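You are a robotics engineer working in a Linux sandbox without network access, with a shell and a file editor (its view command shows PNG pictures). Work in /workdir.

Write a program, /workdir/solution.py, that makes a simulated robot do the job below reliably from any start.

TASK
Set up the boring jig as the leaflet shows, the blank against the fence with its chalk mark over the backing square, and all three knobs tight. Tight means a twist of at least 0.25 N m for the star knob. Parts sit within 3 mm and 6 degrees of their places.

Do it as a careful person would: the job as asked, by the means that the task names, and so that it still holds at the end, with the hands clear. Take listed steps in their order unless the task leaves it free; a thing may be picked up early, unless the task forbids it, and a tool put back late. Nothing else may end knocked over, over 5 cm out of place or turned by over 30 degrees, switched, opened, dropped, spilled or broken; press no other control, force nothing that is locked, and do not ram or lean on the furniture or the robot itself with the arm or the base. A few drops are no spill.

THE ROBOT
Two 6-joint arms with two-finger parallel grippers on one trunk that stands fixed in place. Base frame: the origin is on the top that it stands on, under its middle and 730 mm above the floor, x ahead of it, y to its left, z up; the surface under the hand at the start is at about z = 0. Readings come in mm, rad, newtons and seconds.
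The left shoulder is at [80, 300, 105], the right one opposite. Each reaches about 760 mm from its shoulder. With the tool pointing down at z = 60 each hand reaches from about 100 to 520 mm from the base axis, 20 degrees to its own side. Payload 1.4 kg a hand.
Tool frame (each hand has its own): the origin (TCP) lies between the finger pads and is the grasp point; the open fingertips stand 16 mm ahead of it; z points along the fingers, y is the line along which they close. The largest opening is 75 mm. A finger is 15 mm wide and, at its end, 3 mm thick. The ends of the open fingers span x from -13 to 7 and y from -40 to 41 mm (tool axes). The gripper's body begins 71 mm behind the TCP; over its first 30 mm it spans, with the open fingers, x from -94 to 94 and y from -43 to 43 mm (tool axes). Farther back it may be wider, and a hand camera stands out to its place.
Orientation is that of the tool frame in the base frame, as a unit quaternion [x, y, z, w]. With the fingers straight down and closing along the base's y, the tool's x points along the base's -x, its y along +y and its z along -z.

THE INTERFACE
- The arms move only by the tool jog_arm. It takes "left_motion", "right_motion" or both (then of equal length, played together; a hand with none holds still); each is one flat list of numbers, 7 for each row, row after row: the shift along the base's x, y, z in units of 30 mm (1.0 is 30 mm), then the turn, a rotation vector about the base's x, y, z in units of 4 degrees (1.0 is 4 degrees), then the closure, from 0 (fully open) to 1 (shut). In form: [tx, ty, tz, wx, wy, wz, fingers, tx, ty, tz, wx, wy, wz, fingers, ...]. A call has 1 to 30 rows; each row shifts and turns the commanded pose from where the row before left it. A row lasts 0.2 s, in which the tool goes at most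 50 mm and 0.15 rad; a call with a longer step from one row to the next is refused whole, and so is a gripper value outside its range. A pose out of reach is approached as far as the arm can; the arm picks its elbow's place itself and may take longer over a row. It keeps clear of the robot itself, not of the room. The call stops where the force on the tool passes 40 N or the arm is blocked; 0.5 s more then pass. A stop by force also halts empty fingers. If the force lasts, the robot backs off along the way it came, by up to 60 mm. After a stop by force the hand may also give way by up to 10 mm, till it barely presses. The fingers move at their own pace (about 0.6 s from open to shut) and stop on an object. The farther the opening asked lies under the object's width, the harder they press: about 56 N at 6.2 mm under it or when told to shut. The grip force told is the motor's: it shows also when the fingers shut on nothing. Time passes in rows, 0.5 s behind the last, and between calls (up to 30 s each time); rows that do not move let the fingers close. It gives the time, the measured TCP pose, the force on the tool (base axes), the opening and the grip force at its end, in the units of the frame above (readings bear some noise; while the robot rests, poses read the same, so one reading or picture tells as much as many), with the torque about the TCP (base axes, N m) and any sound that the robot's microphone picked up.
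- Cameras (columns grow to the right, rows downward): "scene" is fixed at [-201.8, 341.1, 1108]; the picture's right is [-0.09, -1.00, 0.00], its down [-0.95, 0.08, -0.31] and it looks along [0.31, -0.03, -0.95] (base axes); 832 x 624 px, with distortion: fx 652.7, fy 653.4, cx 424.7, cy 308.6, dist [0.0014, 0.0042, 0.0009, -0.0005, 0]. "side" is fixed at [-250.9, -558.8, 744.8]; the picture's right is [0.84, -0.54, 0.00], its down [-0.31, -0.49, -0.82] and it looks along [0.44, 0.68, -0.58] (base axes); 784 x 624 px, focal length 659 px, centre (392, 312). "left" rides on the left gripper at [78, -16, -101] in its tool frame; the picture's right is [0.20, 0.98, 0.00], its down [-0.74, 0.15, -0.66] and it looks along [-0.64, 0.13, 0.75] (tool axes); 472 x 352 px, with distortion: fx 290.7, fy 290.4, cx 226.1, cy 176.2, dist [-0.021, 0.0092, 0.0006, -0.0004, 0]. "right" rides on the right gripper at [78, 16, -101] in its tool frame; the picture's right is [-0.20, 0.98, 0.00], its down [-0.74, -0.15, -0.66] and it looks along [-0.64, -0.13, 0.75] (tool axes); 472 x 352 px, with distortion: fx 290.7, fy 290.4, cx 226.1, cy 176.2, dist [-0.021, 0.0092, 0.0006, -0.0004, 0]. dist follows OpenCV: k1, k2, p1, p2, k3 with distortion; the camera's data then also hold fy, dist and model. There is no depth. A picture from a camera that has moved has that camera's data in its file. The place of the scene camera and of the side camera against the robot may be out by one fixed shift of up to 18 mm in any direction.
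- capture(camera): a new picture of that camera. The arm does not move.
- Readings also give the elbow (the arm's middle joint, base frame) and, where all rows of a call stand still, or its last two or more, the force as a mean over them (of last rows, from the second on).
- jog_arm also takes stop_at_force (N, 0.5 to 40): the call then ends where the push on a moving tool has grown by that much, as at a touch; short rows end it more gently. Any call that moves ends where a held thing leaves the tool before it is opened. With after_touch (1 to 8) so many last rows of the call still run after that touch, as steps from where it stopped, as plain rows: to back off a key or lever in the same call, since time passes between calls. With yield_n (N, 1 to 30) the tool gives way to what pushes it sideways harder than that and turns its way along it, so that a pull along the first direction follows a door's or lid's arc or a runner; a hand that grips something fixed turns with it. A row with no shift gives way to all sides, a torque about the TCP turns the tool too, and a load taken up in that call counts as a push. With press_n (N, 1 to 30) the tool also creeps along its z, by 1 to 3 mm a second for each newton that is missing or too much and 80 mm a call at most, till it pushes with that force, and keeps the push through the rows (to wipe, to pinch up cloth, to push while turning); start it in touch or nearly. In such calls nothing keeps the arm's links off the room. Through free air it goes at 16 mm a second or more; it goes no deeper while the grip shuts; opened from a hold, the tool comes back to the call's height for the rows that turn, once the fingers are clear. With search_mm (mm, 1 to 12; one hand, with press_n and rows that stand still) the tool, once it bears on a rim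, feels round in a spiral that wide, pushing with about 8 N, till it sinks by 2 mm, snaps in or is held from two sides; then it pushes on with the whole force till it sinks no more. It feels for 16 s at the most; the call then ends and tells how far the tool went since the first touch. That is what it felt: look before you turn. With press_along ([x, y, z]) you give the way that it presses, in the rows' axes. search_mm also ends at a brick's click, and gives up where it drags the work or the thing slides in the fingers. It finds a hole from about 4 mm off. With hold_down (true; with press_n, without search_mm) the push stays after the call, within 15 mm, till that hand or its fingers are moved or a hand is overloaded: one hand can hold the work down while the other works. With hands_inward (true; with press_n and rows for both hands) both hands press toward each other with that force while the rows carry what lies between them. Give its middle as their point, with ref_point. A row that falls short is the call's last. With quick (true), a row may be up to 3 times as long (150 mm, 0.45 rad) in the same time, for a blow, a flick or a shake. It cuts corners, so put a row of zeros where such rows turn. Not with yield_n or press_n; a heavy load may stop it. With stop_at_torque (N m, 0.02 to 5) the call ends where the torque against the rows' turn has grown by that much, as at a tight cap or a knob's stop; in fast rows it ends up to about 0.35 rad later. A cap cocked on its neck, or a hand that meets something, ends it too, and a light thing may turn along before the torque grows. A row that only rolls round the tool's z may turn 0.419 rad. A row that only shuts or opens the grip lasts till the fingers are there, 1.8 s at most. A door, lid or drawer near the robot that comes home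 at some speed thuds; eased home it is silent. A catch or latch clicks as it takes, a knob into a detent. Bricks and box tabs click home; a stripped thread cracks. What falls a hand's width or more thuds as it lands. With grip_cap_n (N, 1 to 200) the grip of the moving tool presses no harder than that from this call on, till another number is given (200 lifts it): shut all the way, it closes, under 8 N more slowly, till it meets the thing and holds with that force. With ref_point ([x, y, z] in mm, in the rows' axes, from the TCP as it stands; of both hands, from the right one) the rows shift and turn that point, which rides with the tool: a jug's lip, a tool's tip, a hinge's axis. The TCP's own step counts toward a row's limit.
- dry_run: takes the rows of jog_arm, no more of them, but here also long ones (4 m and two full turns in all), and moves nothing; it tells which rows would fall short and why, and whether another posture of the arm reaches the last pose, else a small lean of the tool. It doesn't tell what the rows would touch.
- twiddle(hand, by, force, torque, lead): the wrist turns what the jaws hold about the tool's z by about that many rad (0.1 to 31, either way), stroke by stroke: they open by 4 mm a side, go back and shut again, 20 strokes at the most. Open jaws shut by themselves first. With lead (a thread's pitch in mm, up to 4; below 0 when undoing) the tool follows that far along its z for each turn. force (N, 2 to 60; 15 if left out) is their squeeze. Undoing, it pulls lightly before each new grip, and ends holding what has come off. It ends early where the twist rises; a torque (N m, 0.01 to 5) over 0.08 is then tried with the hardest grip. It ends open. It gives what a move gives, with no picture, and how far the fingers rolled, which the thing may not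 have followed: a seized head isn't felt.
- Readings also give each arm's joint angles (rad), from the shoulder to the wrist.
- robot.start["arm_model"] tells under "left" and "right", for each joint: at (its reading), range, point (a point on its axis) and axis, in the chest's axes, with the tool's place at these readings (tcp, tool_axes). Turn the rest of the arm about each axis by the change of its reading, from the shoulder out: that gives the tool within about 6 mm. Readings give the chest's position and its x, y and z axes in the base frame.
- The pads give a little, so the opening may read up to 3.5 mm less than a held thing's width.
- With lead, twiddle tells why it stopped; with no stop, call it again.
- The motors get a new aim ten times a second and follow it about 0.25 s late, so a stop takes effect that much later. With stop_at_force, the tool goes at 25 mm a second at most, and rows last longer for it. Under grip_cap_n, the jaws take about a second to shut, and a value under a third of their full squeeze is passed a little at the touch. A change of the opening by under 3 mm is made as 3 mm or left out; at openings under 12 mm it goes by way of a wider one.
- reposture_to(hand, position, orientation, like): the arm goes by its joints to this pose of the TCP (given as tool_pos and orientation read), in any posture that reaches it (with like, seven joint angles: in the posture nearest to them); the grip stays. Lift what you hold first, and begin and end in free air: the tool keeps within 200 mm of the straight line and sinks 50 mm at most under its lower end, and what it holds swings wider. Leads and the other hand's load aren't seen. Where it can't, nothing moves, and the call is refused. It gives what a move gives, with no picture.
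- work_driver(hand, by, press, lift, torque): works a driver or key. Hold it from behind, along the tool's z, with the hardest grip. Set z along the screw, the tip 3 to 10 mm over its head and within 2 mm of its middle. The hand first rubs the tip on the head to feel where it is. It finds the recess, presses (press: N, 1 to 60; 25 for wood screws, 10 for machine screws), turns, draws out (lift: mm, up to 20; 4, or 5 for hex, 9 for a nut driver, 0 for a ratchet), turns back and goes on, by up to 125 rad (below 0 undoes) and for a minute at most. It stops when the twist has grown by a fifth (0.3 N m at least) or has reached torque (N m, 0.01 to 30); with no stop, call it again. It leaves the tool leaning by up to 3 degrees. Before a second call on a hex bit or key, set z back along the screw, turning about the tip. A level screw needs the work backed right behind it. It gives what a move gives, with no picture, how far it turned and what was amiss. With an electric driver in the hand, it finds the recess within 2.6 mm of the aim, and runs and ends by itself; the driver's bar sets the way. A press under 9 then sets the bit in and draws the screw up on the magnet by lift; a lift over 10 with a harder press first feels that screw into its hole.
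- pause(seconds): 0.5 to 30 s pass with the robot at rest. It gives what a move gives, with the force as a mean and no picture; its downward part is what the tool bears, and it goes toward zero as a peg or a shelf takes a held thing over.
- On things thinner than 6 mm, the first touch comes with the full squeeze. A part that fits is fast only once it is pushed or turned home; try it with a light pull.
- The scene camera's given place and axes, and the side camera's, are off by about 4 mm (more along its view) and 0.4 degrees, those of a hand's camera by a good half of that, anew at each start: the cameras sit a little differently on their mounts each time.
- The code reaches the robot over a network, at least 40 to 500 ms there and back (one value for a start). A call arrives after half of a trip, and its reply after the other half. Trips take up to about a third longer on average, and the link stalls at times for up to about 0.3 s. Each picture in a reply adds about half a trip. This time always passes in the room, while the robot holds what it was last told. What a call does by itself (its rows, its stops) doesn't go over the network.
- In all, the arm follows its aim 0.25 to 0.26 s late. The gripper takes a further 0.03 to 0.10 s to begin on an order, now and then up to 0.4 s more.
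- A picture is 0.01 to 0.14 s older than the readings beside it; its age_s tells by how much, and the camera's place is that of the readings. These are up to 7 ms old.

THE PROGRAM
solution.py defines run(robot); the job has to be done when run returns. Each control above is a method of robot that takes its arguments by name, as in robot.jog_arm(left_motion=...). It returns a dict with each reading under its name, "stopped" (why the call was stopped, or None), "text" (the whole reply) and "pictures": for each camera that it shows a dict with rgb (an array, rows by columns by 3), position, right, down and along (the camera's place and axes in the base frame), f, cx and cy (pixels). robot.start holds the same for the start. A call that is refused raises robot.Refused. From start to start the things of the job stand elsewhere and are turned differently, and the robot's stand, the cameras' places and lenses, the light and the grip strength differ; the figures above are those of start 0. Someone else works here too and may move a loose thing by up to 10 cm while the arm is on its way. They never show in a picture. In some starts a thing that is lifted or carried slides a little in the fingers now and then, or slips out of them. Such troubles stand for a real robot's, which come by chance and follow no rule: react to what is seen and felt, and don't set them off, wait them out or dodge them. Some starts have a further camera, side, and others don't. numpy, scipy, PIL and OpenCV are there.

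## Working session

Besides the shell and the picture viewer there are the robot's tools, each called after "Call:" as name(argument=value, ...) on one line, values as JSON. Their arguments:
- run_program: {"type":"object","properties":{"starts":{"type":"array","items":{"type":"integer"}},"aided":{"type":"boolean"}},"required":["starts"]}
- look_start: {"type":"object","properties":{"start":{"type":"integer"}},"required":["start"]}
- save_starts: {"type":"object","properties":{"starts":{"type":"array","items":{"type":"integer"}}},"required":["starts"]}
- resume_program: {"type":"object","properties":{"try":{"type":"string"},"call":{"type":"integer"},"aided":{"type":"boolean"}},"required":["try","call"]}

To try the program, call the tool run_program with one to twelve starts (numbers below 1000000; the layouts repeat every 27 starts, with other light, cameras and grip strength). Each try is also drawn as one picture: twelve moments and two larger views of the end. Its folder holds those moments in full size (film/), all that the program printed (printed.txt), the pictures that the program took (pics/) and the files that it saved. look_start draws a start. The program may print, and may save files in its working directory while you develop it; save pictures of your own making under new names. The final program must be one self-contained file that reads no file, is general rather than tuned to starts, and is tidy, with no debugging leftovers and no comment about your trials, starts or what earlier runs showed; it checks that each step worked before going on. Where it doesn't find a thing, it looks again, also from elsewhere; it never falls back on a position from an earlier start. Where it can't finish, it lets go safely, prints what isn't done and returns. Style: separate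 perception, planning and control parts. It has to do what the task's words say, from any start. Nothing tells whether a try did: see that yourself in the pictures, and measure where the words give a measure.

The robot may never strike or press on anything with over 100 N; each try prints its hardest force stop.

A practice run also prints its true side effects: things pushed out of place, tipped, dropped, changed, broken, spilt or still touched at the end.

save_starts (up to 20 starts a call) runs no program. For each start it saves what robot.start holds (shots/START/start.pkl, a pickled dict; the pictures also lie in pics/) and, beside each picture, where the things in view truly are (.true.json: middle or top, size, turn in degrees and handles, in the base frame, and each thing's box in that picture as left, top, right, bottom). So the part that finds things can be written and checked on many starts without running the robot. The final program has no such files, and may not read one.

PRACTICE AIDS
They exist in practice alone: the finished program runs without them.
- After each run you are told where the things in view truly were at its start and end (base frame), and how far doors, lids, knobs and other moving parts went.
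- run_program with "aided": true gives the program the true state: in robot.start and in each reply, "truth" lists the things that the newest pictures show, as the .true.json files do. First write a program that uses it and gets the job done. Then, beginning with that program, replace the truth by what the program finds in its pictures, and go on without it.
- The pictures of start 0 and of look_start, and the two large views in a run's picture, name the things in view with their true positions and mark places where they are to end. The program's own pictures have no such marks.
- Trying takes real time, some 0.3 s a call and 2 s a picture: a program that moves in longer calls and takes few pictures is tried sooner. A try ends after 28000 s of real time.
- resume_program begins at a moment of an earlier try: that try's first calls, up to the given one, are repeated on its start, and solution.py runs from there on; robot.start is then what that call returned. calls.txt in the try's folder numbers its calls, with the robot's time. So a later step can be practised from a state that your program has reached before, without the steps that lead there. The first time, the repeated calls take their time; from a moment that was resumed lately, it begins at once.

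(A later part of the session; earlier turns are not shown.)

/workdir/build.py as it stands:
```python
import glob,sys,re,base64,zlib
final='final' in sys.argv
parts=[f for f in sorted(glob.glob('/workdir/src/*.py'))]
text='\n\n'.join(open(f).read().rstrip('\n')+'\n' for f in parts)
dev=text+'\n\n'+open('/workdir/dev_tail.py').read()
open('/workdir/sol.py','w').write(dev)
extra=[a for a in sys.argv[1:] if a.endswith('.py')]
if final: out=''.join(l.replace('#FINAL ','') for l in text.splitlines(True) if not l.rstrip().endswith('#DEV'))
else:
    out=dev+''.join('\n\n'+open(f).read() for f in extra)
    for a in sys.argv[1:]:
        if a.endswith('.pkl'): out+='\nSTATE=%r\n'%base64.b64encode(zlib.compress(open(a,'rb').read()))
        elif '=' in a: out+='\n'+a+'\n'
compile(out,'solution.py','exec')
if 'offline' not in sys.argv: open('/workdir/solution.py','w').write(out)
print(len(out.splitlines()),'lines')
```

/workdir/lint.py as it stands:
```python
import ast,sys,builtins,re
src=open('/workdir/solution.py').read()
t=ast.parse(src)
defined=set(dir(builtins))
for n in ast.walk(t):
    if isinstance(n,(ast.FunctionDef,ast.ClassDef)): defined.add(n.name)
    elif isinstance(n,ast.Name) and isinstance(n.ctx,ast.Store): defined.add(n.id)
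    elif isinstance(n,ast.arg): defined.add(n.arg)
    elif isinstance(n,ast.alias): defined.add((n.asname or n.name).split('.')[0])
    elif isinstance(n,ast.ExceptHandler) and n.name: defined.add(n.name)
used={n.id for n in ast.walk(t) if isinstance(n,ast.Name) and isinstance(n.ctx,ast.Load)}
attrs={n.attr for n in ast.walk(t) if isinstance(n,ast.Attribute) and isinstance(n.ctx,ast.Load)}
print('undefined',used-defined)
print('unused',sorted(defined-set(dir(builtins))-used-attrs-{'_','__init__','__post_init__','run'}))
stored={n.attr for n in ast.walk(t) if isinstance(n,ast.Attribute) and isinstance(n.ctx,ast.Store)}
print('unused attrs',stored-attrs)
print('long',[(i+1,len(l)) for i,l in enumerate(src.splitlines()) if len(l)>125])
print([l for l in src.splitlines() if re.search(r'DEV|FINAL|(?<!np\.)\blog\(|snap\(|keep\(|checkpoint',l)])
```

Call:
run_program(starts=[287,288,295,270,275,281,283,286,289,290,291,292])

```text
start 287: the program ran to its end; ended at 1493 s after 663 calls; force stops 0; side effects: none; picture: runs/039_start287/film.png
truly, at the start (base frame, mm): backing square middle [20.0, -163.0, 6.0], turned -171.0 degrees; beech fence middle [424.0, 7.0, 15.0], turned -96.0 degrees; washer middle [335.0, 327.0, 25.0], turned -90.0 degrees; stop pin middle [151.0, 156.0, 18.0], turned -16.0 degrees; washer middle [285.0, 327.0, 25.0], turned -90.0 degrees; stop pin middle [275.0, 402.0, 18.0], turned -107.0 degrees; opener blank middle [293.0, -245.0, 11.0], turned -108.0 degrees; heel block middle [102.0, -115.0, 13.0], turned -101.0 degrees; clamp bar middle [404.0, -247.0, 7.0], turned -74.0 degrees; star knob middle [460.0, 301.0, 12.0], turned -107.0 degrees; star knob middle [436.0, 228.0, 13.0], turned 91.0 degrees; star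 knob middle [335.0, 263.0, 27.0], turned -90.0 degrees; knob board middle [343.0, 295.0, 14.0], turned -90.0 degrees; cross screwdriver middle [338.0, -425.0, 15.0], turned 0.0 degrees; stop holder middle [208.0, 285.0, 10.0], turned -90.0 degrees; cast opener middle [258.0, -515.0, 17.0], turned 0.0 degrees
truly, at the end (base frame, mm): backing square middle [289.0, 80.0, 32.0], turned 90.0 degrees; beech fence middle [332.0, 49.0, 53.0], turned -90.0 degrees; washer middle [332.0, 165.0, 69.0], turned -120.0 degrees; stop pin middle [288.0, -30.0, 40.0], turned -2.0 degrees; washer middle [331.0, -64.0, 69.0], turned -134.0 degrees; stop pin middle [289.0, 121.0, 40.0], turned -166.0 degrees; opener blank middle [288.0, 46.0, 49.0], turned -90.0 degrees; heel block middle [210.0, 16.0, 47.0], turned -90.0 degrees; clamp bar middle [243.0, 15.0, 67.0], turned -90.0 degrees; star knob middle [332.0, -65.0, 83.0], turned -18.0 degrees; star knob middle [243.0, 15.0, 86.0], turned -145.0 degrees; star knob middle [332.0, 165.0, 83.0], turned 106.0 degrees; cast opener middle [258.0, -515.0, 17.0], turned 0.0 degrees; stop holder middle [208.0, 285.0, 10.0], turned -90.0 degrees; cross screwdriver middle [338.0, -425.0, 15.0], turned 0.0 degrees; knob board middle [343.0, 295.0, 14.0], turned -90.0 degrees
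The jig is set up.

start 288: the program ran to its end; ended at 1443 s after 627 calls; force stops 0; side effects: none; picture: runs/039_start288/film.png
truly, at the start (base frame, mm): backing square middle [93.0, -97.0, 6.0], turned -108.0 degrees; beech fence middle [420.0, 153.0, 15.0], turned -94.0 degrees; washer middle [321.0, 430.0, 25.0], turned -89.0 degrees; stop pin middle [465.0, 393.0, 18.0], turned -23.0 degrees; washer middle [271.0, 429.0, 25.0], turned -89.0 degrees; stop pin middle [113.0, 178.0, 18.0], turned -17.0 degrees; opener blank middle [303.0, -202.0, 11.0], turned 55.0 degrees; heel block middle [286.0, -73.0, 13.0], turned 17.0 degrees; clamp bar middle [374.0, -81.0, 7.0], turned 93.0 degrees; star knob middle [372.0, 496.0, 15.0], turned 113.0 degrees; star knob middle [460.0, 338.0, 12.0], turned 172.0 degrees; star knob middle [288.0, 371.0, 27.0], turned 169.0 degrees; cross screwdriver middle [338.0, -325.0, 15.0], turned 0.0 degrees; stop holder middle [208.0, 385.0, 10.0], turned -90.0 degrees; cast opener middle [258.0, -415.0, 17.0], turned 0.0 degrees; knob board middle [330.0, 398.0, 14.0], turned -89.0 degrees
truly, at the end (base frame, mm): backing square middle [290.0, 181.0, 32.0], turned -91.0 degrees; beech fence middle [333.0, 151.0, 53.0], turned -91.0 degrees; washer middle [332.0, 36.0, 69.0], turned -164.0 degrees; stop pin middle [289.0, 70.0, 40.0], turned -83.0 degrees; washer middle [335.0, 265.0, 69.0], turned -134.0 degrees; stop pin middle [291.0, 222.0, 40.0], turned -121.0 degrees; opener blank middle [290.0, 146.0, 49.0], turned -91.0 degrees; heel block middle [210.0, 117.0, 47.0], turned 90.0 degrees; clamp bar middle [245.0, 117.0, 67.0], turned 90.0 degrees; star knob middle [244.0, 117.0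, 86.0], turned -156.0 degrees; star knob middle [334.0, 266.0, 83.0], turned -17.0 degrees; star knob middle [332.0, 36.0, 83.0], turned -12.0 degrees; stop holder middle [208.0, 385.0, 10.0], turned -90.0 degrees; cast opener middle [258.0, -415.0, 17.0], turned 0.0 degrees; knob board middle [330.0, 398.0, 14.0], turned -89.0 degrees; cross screwdriver middle [338.0, -325.0, 15.0], turned 0.0 degrees
The jig is set up.

start 295: the program ran to its end; ended at 1287 s after 580 calls; force stops 0; side effects: none; picture: runs/039_start295/film.png
truly, at the start (base frame, mm): backing square middle [97.0, 35.0, 6.0], turned 11.0 degrees; beech fence middle [447.0, 199.0, 15.0], turned 97.0 degrees; washer middle [350.0, 488.0, 25.0], turned -88.0 degrees; stop pin middle [128.0, 196.0, 18.0], turned 179.0 degrees; washer middle [300.0, 487.0, 25.0], turned -88.0 degrees; stop pin middle [133.0, 367.0, 18.0], turned 75.0 degrees; opener blank middle [196.0, -97.0, 11.0], turned 14.0 degrees; heel block middle [464.0, 5.0, 13.0], turned 158.0 degrees; clamp bar middle [389.0, -18.0, 7.0], turned -167.0 degrees; star knob middle [369.0, 549.0, 12.0], turned -139.0 degrees; star knob middle [494.0, 448.0, 12.0], turned -162.0 degrees; star knob middle [352.0, 424.0, 27.0], turned -88.0 degrees; cross screwdriver middle [338.0, -275.0, 15.0], turned 0.0 degrees; cast opener middle [258.0, -365.0, 17.0], turned 0.0 degrees; cross screw middle [463.0, -448.0, 24.0], turned -90.0 degrees; screw block middle [463.0, -470.0, 11.0], turned -90.0 degrees
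truly, at the end (base frame, mm): backing square middle [288.0, 231.0, 32.0], turned 90.0 degrees; beech fence middle [332.0, 201.0, 53.0], turned 90.0 degrees; washer middle [331.0, 85.0, 69.0], turned -148.0 degrees; stop pin middle [289.0, 271.0, 40.0], turned 144.0 degrees; washer middle [332.0, 315.0, 69.0], turned -118.0 degrees; stop pin middle [288.0, 120.0, 40.0], turned -30.0 degrees; opener blank middle [288.0, 195.0, 49.0], turned -91.0 degrees; heel block middle [209.0, 166.0, 47.0], turned 90.0 degrees; clamp bar middle [243.0, 165.0, 67.0], turned -90.0 degrees; star knob middle [243.0, 166.0, 86.0], turned -30.0 degrees; star knob middle [331.0, 85.0, 83.0], turned -10.0 degrees; star knob middle [333.0, 315.0, 83.0], turned 107.0 degrees; stop holder middle [208.0, 435.0, 10.0], turned -90.0 degrees; cast opener middle [258.0, -365.0, 17.0], turned 0.0 degrees; knob board middle [359.0, 457.0, 14.0], turned -88.0 degrees; oak backboard middle [318.0, -600.0, 41.0], turned -90.0 degrees
The jig is set up.

start 270: the program ran to its end; ended at 1289 s after 569 calls; force stops 0; side effects: none; picture: runs/039_start270/film.png
truly, at the start (base frame, mm): backing square middle [171.0, 40.0, 6.0], turned -85.0 degrees; beech fence middle [369.0, 344.0, 15.0], turned -85.0 degrees; washer middle [267.0, 607.0, 25.0], turned -86.0 degrees; stop pin middle [104.0, 613.0, 18.0], turned -111.0 degrees; washer middle [217.0, 604.0, 25.0], turned -86.0 degrees; stop pin middle [75.0, 560.0, 10.0], turned 146.0 degrees; opener blank middle [295.0, 62.0, 11.0], turned -11.0 degrees; heel block middle [187.0, -104.0, 13.0], turned 69.0 degrees; clamp bar middle [356.0, -50.0, 7.0], turned 27.0 degrees; star knob middle [413.0, 613.0, 12.0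], turned -4.0 degrees; star knob middle [425.0, 546.0, 12.0], turned -1.0 degrees; star knob middle [304.0, 550.0, 27.0], turned 74.0 degrees; cross screw middle [413.0, -348.0, 24.0], turned -90.0 degrees; screw block middle [413.0, -370.0, 11.0], turned -90.0 degrees; cross screw middle [413.0, -392.0, 24.0], turned -90.0 degrees; jig leaflet middle [536.0, 248.0, 133.0], turned -87.0 degrees
truly, at the end (base frame, mm): backing square middle [238.0, 329.0, 32.0], turned 0.0 degrees; beech fence middle [282.0, 300.0, 53.0], turned -90.0 degrees; washer middle [281.0, 415.0, 69.0], turned -114.0 degrees; stop pin middle [238.0, 371.0, 40.0], turned -145.0 degrees; washer middle [282.0, 185.0, 69.0], turned -177.0 degrees; stop pin middle [238.0, 219.0, 40.0], turned 147.0 degrees; opener blank middle [239.0, 294.0, 49.0], turned -90.0 degrees; heel block middle [159.0, 265.0, 47.0], turned -90.0 degrees; clamp bar middle [193.0, 264.0, 67.0], turned 90.0 degrees; star knob middle [193.0, 265.0, 86.0], turned 24.0 degrees; star knob middle [281.0, 415.0, 83.0], turned -80.0 degrees; star knob middle [281.0, 185.0, 83.0], turned -137.0 degrees; cross screw middle [413.0, -348.0, 24.0], turned -90.0 degrees; screw block middle [413.0, -370.0, 11.0], turned -90.0 degrees; cross screw middle [413.0, -392.0, 24.0], turned -90.0 degrees; cross screwdriver middle [288.0, -175.0, 15.0], turned 0.0 degrees
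The jig is set up.

start 275: the program ran to its end; ended at 1334 s after 590 calls; force stops 0; side effects: none; picture: runs/039_start275/film.png
truly, at the start (base frame, mm): backing square middle [29.0, -155.0, 6.0], turned 169.0 degrees; beech fence middle [369.0, -21.0, 15.0], turned -87.0 degrees; washer middle [267.0, 298.0, 25.0], turned -91.0 degrees; stop pin middle [387.0, 168.0, 18.0], turned -171.0 degrees; washer middle [217.0, 299.0, 25.0], turned -91.0 degrees; stop pin middle [101.0, -6.0, 18.0], turned -149.0 degrees; opener blank middle [224.0, -303.0, 11.0], turned -145.0 degrees; heel block middle [435.0, -237.0, 13.0], turned 25.0 degrees; clamp bar middle [364.0, -322.0, 7.0], turned -77.0 degrees; star knob middle [408.0, 286.0, 12.0], turned 141.0 degrees; star knob middle [326.0, 233.0, 27.0], turned -91.0 degrees; star knob middle [266.0, 234.0, 27.0], turned -91.0 degrees; knob board middle [275.0, 266.0, 14.0], turned -91.0 degrees; cross screwdriver middle [288.0, -475.0, 15.0], turned 0.0 degrees; stop holder middle [158.0, 235.0, 10.0], turned -90.0 degrees; jig leaflet middle [561.0, 26.0, 133.0], turned -89.0 degrees
truly, at the end (base frame, mm): backing square middle [240.0, 30.0, 32.0], turned 180.0 degrees; beech fence middle [283.0, 0.0, 53.0], turned -91.0 degrees; washer middle [282.0, -115.0, 69.0], turned -150.0 degrees; stop pin middle [240.0, 71.0, 40.0], turned 132.0 degrees; washer middle [283.0, 115.0, 69.0], turned -121.0 degrees; stop pin middle [238.0, -81.0, 40.0], turned -44.0 degrees; opener blank middle [239.0, -4.0, 49.0], turned -91.0 degrees; heel block middle [160.0, -34.0, 47.0], turned 89.0 degrees; clamp bar middle [194.0, -35.0, 67.0], turned -90.0 degrees; star knob middle [284.0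, 115.0, 83.0], turned -129.0 degrees; star knob middle [282.0, -115.0, 83.0], turned 42.0 degrees; star knob middle [194.0, -35.0, 86.0], turned 30.0 degrees; cross screwdriver middle [288.0, -475.0, 15.0], turned 0.0 degrees; cast opener middle [208.0, -565.0, 17.0], turned 0.0 degrees; knob board middle [275.0, 266.0, 14.0], turned -91.0 degrees; stop holder middle [158.0, 235.0, 10.0], turned -90.0 degrees
The jig is set up.

start 281: the program ran to its end; ended at 1534 s after 734 calls; force stops 0; side effects: none; picture: runs/039_start281/film.png
truly, at the start (base frame, mm): backing square middle [-4.0, 179.0, 6.0], turned -77.0 degrees; beech fence middle [373.0, 218.0, 15.0], turned -94.0 degrees; washer middle [268.0, 605.0, 25.0], turned -89.0 degrees; stop pin middle [131.0, 633.0, 18.0], turned 12.0 degrees; washer middle [218.0, 604.0, 25.0], turned -89.0 degrees; stop pin middle [314.0, 692.0, 18.0], turned -42.0 degrees; opener blank middle [201.0, 49.0, 11.0], turned -80.0 degrees; heel block middle [145.0, -98.0, 13.0], turned 156.0 degrees; clamp bar middle [109.0, 10.0, 7.0], turned 158.0 degrees; star knob middle [429.0, 588.0, 12.0], turned 89.0 degrees; star knob middle [419.0, 504.0, 12.0], turned -180.0 degrees; star knob middle [269.0, 541.0, 27.0], turned -89.0 degrees; cross screw middle [413.0, -348.0, 24.0], turned -90.0 degrees; screw block middle [413.0, -370.0, 11.0], turned -90.0 degrees; cross screw middle [413.0, -392.0, 24.0], turned -90.0 degrees; jig leaflet middle [571.0, 290.0, 133.0], turned -94.0 degrees
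truly, at the end (base frame, mm): backing square middle [238.0, 330.0, 32.0], turned 0.0 degrees; beech fence middle [281.0, 301.0, 53.0], turned -90.0 degrees; washer middle [281.0, 186.0, 69.0], turned -178.0 degrees; stop pin middle [238.0, 219.0, 40.0], turned -93.0 degrees; stop pin middle [238.0, 371.0, 40.0], turned -53.0 degrees; opener blank middle [238.0, 296.0, 49.0], turned -90.0 degrees; heel block middle [159.0, 266.0, 47.0], turned -90.0 degrees; clamp bar middle [193.0, 266.0, 67.0], turned -90.0 degrees; star knob middle [282.0, 185.0, 83.0], turned -136.0 degrees; star knob middle [282.0, 415.0, 83.0], turned 46.0 degrees; star knob middle [193.0, 265.0, 86.0], turned 30.0 degrees; stop holder middle [158.0, 535.0, 10.0], turned -90.0 degrees; oak backboard middle [268.0, -500.0, 41.0], turned -90.0 degrees; knob board middle [276.0, 573.0, 14.0], turned -89.0 degrees; jig base middle [228.0, 300.0, 41.0], turned -90.0 degrees; thumb nut middle [413.0, -503.0, 23.0], turned -90.0 degrees
Trying again: the heel block has moved.
The jig is set up.

start 283: the program ran to its end; ended at 1653 s after 686 calls; force stops 0; side effects: none; picture: runs/039_start283/film.png
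truly, at the start (base frame, mm): backing square middle [83.0, -157.0, 6.0], turned -179.0 degrees; beech fence middle [441.0, -63.0, 15.0], turned -77.0 degrees; washer middle [329.0, 234.0, 25.0], turned -95.0 degrees; stop pin middle [320.0, 302.0, 18.0], turned 125.0 degrees; washer middle [279.0, 238.0, 25.0], turned -95.0 degrees; stop pin middle [66.0, -67.0, 18.0], turned 108.0 degrees; opener blank middle [270.0, -332.0, 11.0], turned 9.0 degrees; heel block middle [387.0, -271.0, 13.0], turned 21.0 degrees; clamp bar middle [457.0, -314.0, 7.0], turned -3.0 degrees; star knob middle [471.0, 224.0, 12.0], turned -76.0 degrees; star knob middle [468.0, 127.0, 12.0], turned 177.0 degrees; star knob middle [373.0, 190.0, 27.0], turned 86.0 degrees; knob board middle [334.0, 201.0, 14.0], turned -95.0 degrees; stop holder middle [208.0, 185.0, 10.0], turned -90.0 degrees; cross screwdriver middle [338.0, -525.0, 15.0], turned 0.0 degrees; jig base middle [278.0, -50.0, 41.0], turned -90.0 degrees
truly, at the end (base frame, mm): backing square middle [290.0, -19.0, 32.0], turned -180.0 degrees; beech fence middle [333.0, -50.0, 53.0], turned -90.0 degrees; washer middle [333.0, -164.0, 69.0], turned -143.0 degrees; stop pin middle [289.0, -131.0, 40.0], turned 53.0 degrees; washer middle [332.0, 65.0, 69.0], turned -125.0 degrees; stop pin middle [289.0, 21.0, 40.0], turned -27.0 degrees; opener blank middle [290.0, -55.0, 49.0], turned -90.0 degrees; heel block middle [211.0, -85.0, 47.0], turned 90.0 degrees; clamp bar middle [244.0, -84.0, 67.0], turned 90.0 degrees; star knob middle [333.0, -165.0, 83.0], turned 45.0 degrees; star knob middle [333.0, 65.0, 83.0], turned -14.0 degrees; star knob middle [244.0, -85.0, 86.0], turned -171.0 degrees; cross screwdriver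 middle [338.0, -525.0, 15.0], turned 0.0 degrees; knob board middle [334.0, 201.0, 14.0], turned -95.0 degrees; cast opener middle [258.0, -615.0, 17.0], turned 0.0 degrees; stop holder middle [208.0, 185.0, 10.0], turned -90.0 degrees
Trying again: there is no free way for the arm.
The jig is set up.

start 286: the program ran to its end; ended at 1397 s after 630 calls; force stops 0; side effects: none; picture: runs/039_start286/film.png
truly, at the start (base frame, mm): backing square middle [210.0, -154.0, 6.0], turned -71.0 degrees; beech fence middle [428.0, 21.0, 15.0], turned -87.0 degrees; washer middle [319.0, 319.0, 25.0], turned -88.0 degrees; stop pin middle [443.0, 434.0, 18.0], turned 106.0 degrees; washer middle [269.0, 317.0, 25.0], turned -88.0 degrees; stop pin middle [99.0, -6.0, 18.0], turned -86.0 degrees; opener blank middle [258.0, -310.0, 11.0], turned 89.0 degrees; heel block middle [133.0, -189.0, 13.0], turned -141.0 degrees; clamp bar middle [431.0, -192.0, 7.0], turned -145.0 degrees; star knob middle [412.0, 362.0, 14.0], turned 112.0 degrees; star knob middle [492.0, 307.0, 12.0], turned 124.0 degrees; star knob middle [365.0, 236.0, 27.0], turned -180.0 degrees; knob board middle [328.0, 287.0, 14.0], turned -88.0 degrees; cross screwdriver middle [338.0, -425.0, 15.0], turned 0.0 degrees; stop holder middle [208.0, 285.0, 10.0], turned -90.0 degrees; cast opener middle [258.0, -515.0, 17.0], turned 0.0 degrees
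truly, at the end (base frame, mm): backing square middle [289.0, 81.0, 32.0], turned 0.0 degrees; beech fence middle [332.0, 51.0, 53.0], turned -90.0 degrees; washer middle [333.0, 165.0, 69.0], turned -116.0 degrees; stop pin middle [288.0, -31.0, 40.0], turned 31.0 degrees; washer middle [331.0, -64.0, 69.0], turned -145.0 degrees; stop pin middle [289.0, 121.0, 40.0], turned 141.0 degrees; opener blank middle [288.0, 44.0, 49.0], turned -90.0 degrees; heel block middle [209.0, 16.0, 47.0], turned 90.0 degrees; clamp bar middle [243.0, 16.0, 67.0], turned -90.0 degrees; star knob middle [243.0, 16.0, 86.0], turned -86.0 degrees; star knob middle [333.0, 165.0, 83.0], turned -74.0 degrees; star knob middle [331.0, -65.0, 83.0], turned -13.0 degrees; cast opener middle [258.0, -515.0, 17.0], turned 0.0 degrees; stop holder middle [208.0, 285.0, 10.0], turned -90.0 degrees; cross screwdriver middle [338.0, -425.0, 15.0], turned 0.0 degrees; knob board middle [328.0, 287.0, 14.0], turned -88.0 degrees
The jig is set up.

start 289: the program ran to its end; ended at 1313 s after 596 calls; force stops 0; side effects: none; picture: runs/039_start289/film.png
truly, at the start (base frame, mm): backing square middle [171.0, -148.0, 6.0], turned -161.0 degrees; beech fence middle [467.0, 161.0, 15.0], turned 102.0 degrees; washer middle [333.0, 494.0, 25.0], turned -95.0 degrees; stop pin middle [474.0, 535.0, 18.0], turned -42.0 degrees; washer middle [283.0, 498.0, 25.0], turned -95.0 degrees; stop pin middle [129.0, 368.0, 18.0], turned -112.0 degrees; opener blank middle [342.0, -150.0, 11.0], turned -83.0 degrees; heel block middle [291.0, -12.0, 13.0], turned -98.0 degrees; clamp bar middle [461.0, -62.0, 7.0], turned 63.0 degrees; star knob middle [470.0, 446.0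, 12.0], turned 7.0 degrees; star knob middle [391.0, 407.0, 27.0], turned 19.0 degrees; star knob middle [328.0, 430.0, 27.0], turned -95.0 degrees; cross screwdriver middle [338.0, -275.0, 15.0], turned 0.0 degrees; cast opener middle [258.0, -365.0, 17.0], turned 0.0 degrees; cross screw middle [463.0, -448.0, 24.0], turned -90.0 degrees; stop holder middle [208.0, 435.0, 10.0], turned -90.0 degrees
truly, at the end (base frame, mm): backing square middle [289.0, 230.0, 32.0], turned -90.0 degrees; beech fence middle [332.0, 200.0, 53.0], turned 90.0 degrees; washer middle [331.0, 86.0, 69.0], turned -156.0 degrees; stop pin middle [288.0, 119.0, 40.0], turned -117.0 degrees; washer middle [332.0, 315.0, 69.0], turned -141.0 degrees; stop pin middle [289.0, 271.0, 40.0], turned 8.0 degrees; opener blank middle [288.0, 195.0, 49.0], turned -90.0 degrees; heel block middle [209.0, 166.0, 47.0], turned -90.0 degrees; clamp bar middle [243.0, 165.0, 67.0], turned 90.0 degrees; star knob middle [243.0, 165.0, 86.0], turned 142.0 degrees; star knob middle [333.0, 315.0, 83.0], turned -135.0 degrees; star knob middle [332.0, 85.0, 83.0], turned 49.0 degrees; stop holder middle [208.0, 435.0, 10.0], turned -90.0 degrees; cast opener middle [258.0, -365.0, 17.0], turned 0.0 degrees; knob board middle [340.0, 459.0, 14.0], turned -96.0 degrees; oak backboard middle [318.0, -600.0, 41.0], turned -90.0 degrees
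The jig is set up.

start 290: the program ran to its end; ended at 1472 s after 630 calls; force stops 0; side effects: none; picture: runs/039_start290/film.png
truly, at the start (base frame, mm): backing square middle [228.0, -156.0, 6.0], turned 45.0 degrees; beech fence middle [400.0, 76.0, 15.0], turned -82.0 degrees; washer middle [285.0, 327.0, 25.0], turned -90.0 degrees; stop pin middle [166.0, 406.0, 18.0], turned -34.0 degrees; washer middle [235.0, 327.0, 25.0], turned -90.0 degrees; stop pin middle [29.0, 135.0, 18.0], turned -71.0 degrees; opener blank middle [189.0, -244.0, 11.0], turned 12.0 degrees; heel block middle [90.0, -87.0, 13.0], turned 59.0 degrees; clamp bar middle [348.0, -213.0, 7.0], turned -33.0 degrees; star knob middle [403.0, 380.0, 12.0], turned -128.0 degrees; star knob middle [416.0, 306.0, 12.0], turned -164.0 degrees; star knob middle [345.0, 291.0, 27.0], turned 4.0 degrees; knob board middle [293.0, 295.0, 14.0], turned -90.0 degrees; cross screwdriver middle [288.0, -425.0, 15.0], turned 0.0 degrees; jig leaflet middle [569.0, 159.0, 133.0], turned -93.0 degrees; stop holder middle [158.0, 285.0, 10.0], turned -90.0 degrees
truly, at the end (base frame, mm): backing square middle [239.0, 81.0, 32.0], turned 89.0 degrees; beech fence middle [282.0, 50.0, 53.0], turned -90.0 degrees; washer middle [280.0, -65.0, 69.0], turned -151.0 degrees; stop pin middle [238.0, -30.0, 40.0], turned -139.0 degrees; washer middle [283.0, 165.0, 69.0], turned -135.0 degrees; stop pin middle [239.0, 121.0, 40.0], turned -168.0 degrees; opener blank middle [238.0, 45.0, 49.0], turned -90.0 degrees; heel block middle [160.0, 16.0, 47.0], turned 89.0 degrees; clamp bar middle [193.0, 16.0, 67.0], turned -90.0 degrees; star knob middle [283.0, 165.0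, 83.0], turned -14.0 degrees; star knob middle [281.0, -65.0, 83.0], turned -15.0 degrees; star knob middle [193.0, 16.0, 86.0], turned 147.0 degrees; cast opener middle [208.0, -515.0, 17.0], turned 0.0 degrees; stop holder middle [158.0, 285.0, 10.0], turned -90.0 degrees; cross screwdriver middle [288.0, -425.0, 15.0], turned 0.0 degrees; knob board middle [293.0, 295.0, 14.0], turned -90.0 degrees
The jig is set up.

start 291: the program ran to its end; ended at 1469 s after 608 calls; force stops 0; side effects: none; picture: runs/039_start291/film.png
truly, at the start (base frame, mm): backing square middle [207.0, -113.0, 6.0], turned 24.0 degrees; beech fence middle [409.0, 154.0, 15.0], turned -92.0 degrees; washer middle [335.0, 427.0, 25.0], turned -90.0 degrees; stop pin middle [134.0, 182.0, 18.0], turned -90.0 degrees; washer middle [285.0, 427.0, 25.0], turned -90.0 degrees; stop pin middle [120.0, 412.0, 18.0], turned 22.0 degrees; opener blank middle [297.0, -212.0, 11.0], turned 155.0 degrees; heel block middle [408.0, -151.0, 13.0], turned 17.0 degrees; clamp bar middle [367.0, -54.0, 7.0], turned 57.0 degrees; star knob middle [460.0, 415.0, 12.0], turned 180.0 degrees; star knob middle [438.0, 361.0, 15.0], turned 130.0 degrees; star knob middle [295.0, 356.0, 27.0], turned 166.0 degrees; cross screwdriver middle [338.0, -325.0, 15.0], turned 0.0 degrees; cast opener middle [258.0, -415.0, 17.0], turned 0.0 degrees; cross screw middle [463.0, -498.0, 24.0], turned -90.0 degrees; stop holder middle [208.0, 385.0, 10.0], turned -90.0 degrees
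truly, at the end (base frame, mm): backing square middle [289.0, 180.0, 32.0], turned 90.0 degrees; beech fence middle [332.0, 151.0, 53.0], turned -90.0 degrees; washer middle [332.0, 265.0, 69.0], turned -120.0 degrees; stop pin middle [289.0, 69.0, 40.0], turned 151.0 degrees; washer middle [332.0, 36.0, 69.0], turned -165.0 degrees; stop pin middle [289.0, 220.0, 40.0], turned -101.0 degrees; opener blank middle [289.0, 145.0, 49.0], turned -90.0 degrees; heel block middle [209.0, 115.0, 47.0], turned 90.0 degrees; clamp bar middle [243.0, 115.0, 67.0], turned 90.0 degrees; star knob middle [332.0, 265.0, 83.0], turned -20.0 degrees; star knob middle [244.0, 115.0, 86.0], turned -90.0 degrees; star knob middle [332.0, 35.0, 83.0], turned -10.0 degrees; cast opener middle [258.0, -415.0, 17.0], turned 0.0 degrees; stop holder middle [208.0, 385.0, 10.0], turned -90.0 degrees; knob board middle [343.0, 395.0, 14.0], turned -90.0 degrees; cross screwdriver middle [338.0, -325.0, 15.0], turned 0.0 degrees
The jig is set up.

start 292: the program ran to its end; ended at 1336 s after 574 calls; force stops 0; side effects: none; picture: runs/039_start292/film.png
truly, at the start (base frame, mm): backing square middle [73.0, 77.0, 6.0], turned -107.0 degrees; beech fence middle [423.0, 150.0, 15.0], turned -90.0 degrees; washer middle [326.0, 459.0, 25.0], turned -84.0 degrees; stop pin middle [149.0, 241.0, 18.0], turned 167.0 degrees; washer middle [276.0, 454.0, 25.0], turned -84.0 degrees; stop pin middle [149.0, 104.0, 18.0], turned -170.0 degrees; opener blank middle [304.0, -139.0, 11.0], turned 138.0 degrees; heel block middle [111.0, -125.0, 13.0], turned 10.0 degrees; clamp bar middle [403.0, -104.0, 7.0], turned 3.0 degrees; star knob middle [470.0, 475.0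, 12.0], turned 68.0 degrees; star knob middle [450.0, 401.0, 12.0], turned 52.0 degrees; star knob middle [333.0, 396.0, 27.0], turned -84.0 degrees; cross screwdriver middle [338.0, -325.0, 15.0], turned 0.0 degrees; knob board middle [337.0, 428.0, 14.0], turned -84.0 degrees; jig base middle [278.0, 150.0, 41.0], turned -90.0 degrees; cast opener middle [258.0, -415.0, 17.0], turned 0.0 degrees
truly, at the end (base frame, mm): backing square middle [288.0, 181.0, 32.0], turned 0.0 degrees; beech fence middle [332.0, 151.0, 53.0], turned -90.0 degrees; washer middle [331.0, 36.0, 69.0], turned -158.0 degrees; stop pin middle [288.0, 69.0, 40.0], turned 32.0 degrees; washer middle [331.0, 266.0, 69.0], turned -129.0 degrees; stop pin middle [288.0, 222.0, 40.0], turned -123.0 degrees; opener blank middle [289.0, 144.0, 49.0], turned -90.0 degrees; heel block middle [210.0, 115.0, 47.0], turned 90.0 degrees; clamp bar middle [243.0, 115.0, 67.0], turned -90.0 degrees; star knob middle [332.0, 36.0, 83.0], turned -136.0 degrees; star knob middle [331.0, 266.0, 83.0], turned -77.0 degrees; star knob middle [243.0, 115.0, 86.0], turned 28.0 degrees; stop holder middle [208.0, 385.0, 10.0], turned -90.0 degrees; cast opener middle [258.0, -415.0, 17.0], turned 0.0 degrees; knob board middle [337.0, 428.0, 14.0], turned -84.0 degrees; cross screwdriver middle [338.0, -325.0, 15.0], turned 0.0 degrees
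Trying again: there is no free way for the arm.
The jig is set up.
```

```bash
cd /workdir; cp final_037.py solution.py; for r in 039_start283 039_start292; do echo == $r; grep -B6 -A6 "TROUBLE" runs/$r/log.txt | cut -c1-150; done; grep -h "LONG ROW" runs/039*/log.txt | cut -c1-150; grep -c "adrift" runs/039*/log.txt | cut -d/ -f2,3 | tr '\n' ' '
```

```text
== 039_start283
168/395     travel 21 [ 0.25  0.53 -0.58]
169/395   examine washer [1.11 0.81 0.53 1.11 0.8  0.53] [-0.17 -0.37  0.01  0.01 -0.    0.  ]
169/395   examine knob board [0.55 0.72 0.29 0.54 0.72 0.29] [-0.72 -0.36  0.24  0.01  0.24 -0.25]
169/395   examine star knob [1.02 0.68 0.58 1.02 0.68 0.58] [ 1.2  -1.69 -1.95  0.81 -0.78 -0.04]
169/395  plan right 35 4.48 39 True 7.0 [115.   53.4  34.5]
170/401     travel 9 [-0.06  1.3  -0.25]
170/401 TROUBLE there is no free way for the arm 
171/404     travel 7 [ 1.63  0.53 -0.89]
172/404   examine washer [1.01 0.77 0.51 1.01 0.76 0.51] [-0.16  0.75  0.    0.01  0.   -0.  ]
172/404   examine knob board [0.74 0.67 0.42 0.24 0.22 0.43] [ 0.98  0.66 -1.33  0.02  0.02  0.2 ]
172/404   examine star knob [0.99 0.68 0.56 0.99 0.68 0.56] [ 0.43  1.35 -0.34 -0.03 -0.67  0.33]
172/404  plan left 35 4.8 39 True 7.0 [115.   53.4  34.5]
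173/409     travel 6 [-0.03  1.14 -1.38]
== 039_start292
363/830 STEP heel block
364/835     travel 11 [0.85 0.1  2.35]
365/835   examine heel block [1.22 0.71 0.81 1.22 0.71 0.81] [ 0.6  -0.6  -0.7   0.02  0.02  1.56]
366/835     dry run every row is in reach
367/835     dry run every row is in reach
367/835  plan left 0 0.82 51 True 4.0 [ 35. -69.   9.]
367/835 TROUBLE there is no free way for the arm 
368/843     travel 23 [ 1.52 -0.88  1.19]
369/843   examine heel block [1.01 0.59 0.81 0.96 0.56 0.81] [ 0.76  0.47 -0.77 -0.05 -0.03 -0.19]
370/843     dry run every row is in reach
370/843  plan left 0 0.89 39 True 4.0 [ 35. -69.   9.]
371/850     travel 22 [ 0.98 -0.89  3.  ]
372/850   examine heel block [0.73 0.43 0.78 0.67 0.39 0.77] [-0.58 -1.28 -0.24  0.02  0.04  1.21]
039_start270/log.txt:0 039_start275/log.txt:0 039_start281/log.txt:1 039_start283/log.txt:0 039_start286/log.txt:0 039_start287/log.txt:0 039_start288/log.txt:1 039_start289/log.txt:0 039_start290/log.txt:1 039_start291/log.txt:0 039_start292/log.txt:0 039_start295/log.txt:1 
```

```bash
cd /workdir; python3 build.py final && python3 lint.py; cp solution.py final_040.py; rm -rf src_040; cp -r src src_040; diff final_037.py solution.py; head -18 solution.py; grep -n -i "truth\|open(\|pickle\|debug\|TODO\|log(" solution.py; tail -22 solution.py
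```

```text
2832 lines
undefined set()
unused []
unused attrs set()
long []
[]
1300a1301
>         faint = 0.36 if kind in (SQUARE, HEEL) else 0.47  # wood on wood shows weak edges
1304c1305
<             if distance(seen.T, thing.T) < 8 and seen.support > 0.47 and seen.contrast > 0.1:  # as wood on wood is
---
>             if distance(seen.T, thing.T) < 8 and seen.support > faint and seen.contrast > 0.1:
2047a2049,2051
>         step = difference(link_frames(path[0], self.sign)[6], self.aim)
>         if np.linalg.norm(step[3:]) > 45 or np.linalg.norm(step[:3]) > 0.145:  # too far for one row
>             path = [(self.aim_joints + path[0]) / 2, *path]
"""Sets up the boring jig as its leaflet shows.

Lengths are in mm and poses are 4 x 4 matrices in the robot's base frame. The file has five parts:
geometry, models (of the robot and of the things), perception, planning and control.
"""
import contextlib
import copy
import itertools
from dataclasses import dataclass, field, replace

import cv2
import numpy as np
from scipy.optimize import least_squares
from scipy.spatial import ConvexHull
from scipy.spatial.transform import Rotation


# ======================================================================================
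675:    red, green, blue = np.moveaxis(np.log(tone ** 2 * 255 + 4), -1, 0)
        for step in self.steps[self.done:]:
            self.planner.shunned.clear()
            self.persist(self.fit, step)
            self.done += 1

    def clear_hands(self):
        for arm in self.hands.arms:
            with contextlib.suppress(Trouble):
                self.hands.open_wide(arm)
                if arm.model.calibrated:
                    self.hands.park(arm)


def run(robot):
    job = Job(robot)
    try:
        job.work()
        print("The jig is set up.")
    except Exception as trouble:
        print(f"Stopped: {trouble}. Not done: {', '.join(step.name for step in job.steps[job.done:])}.")
    finally:
        job.clear_hands()
```

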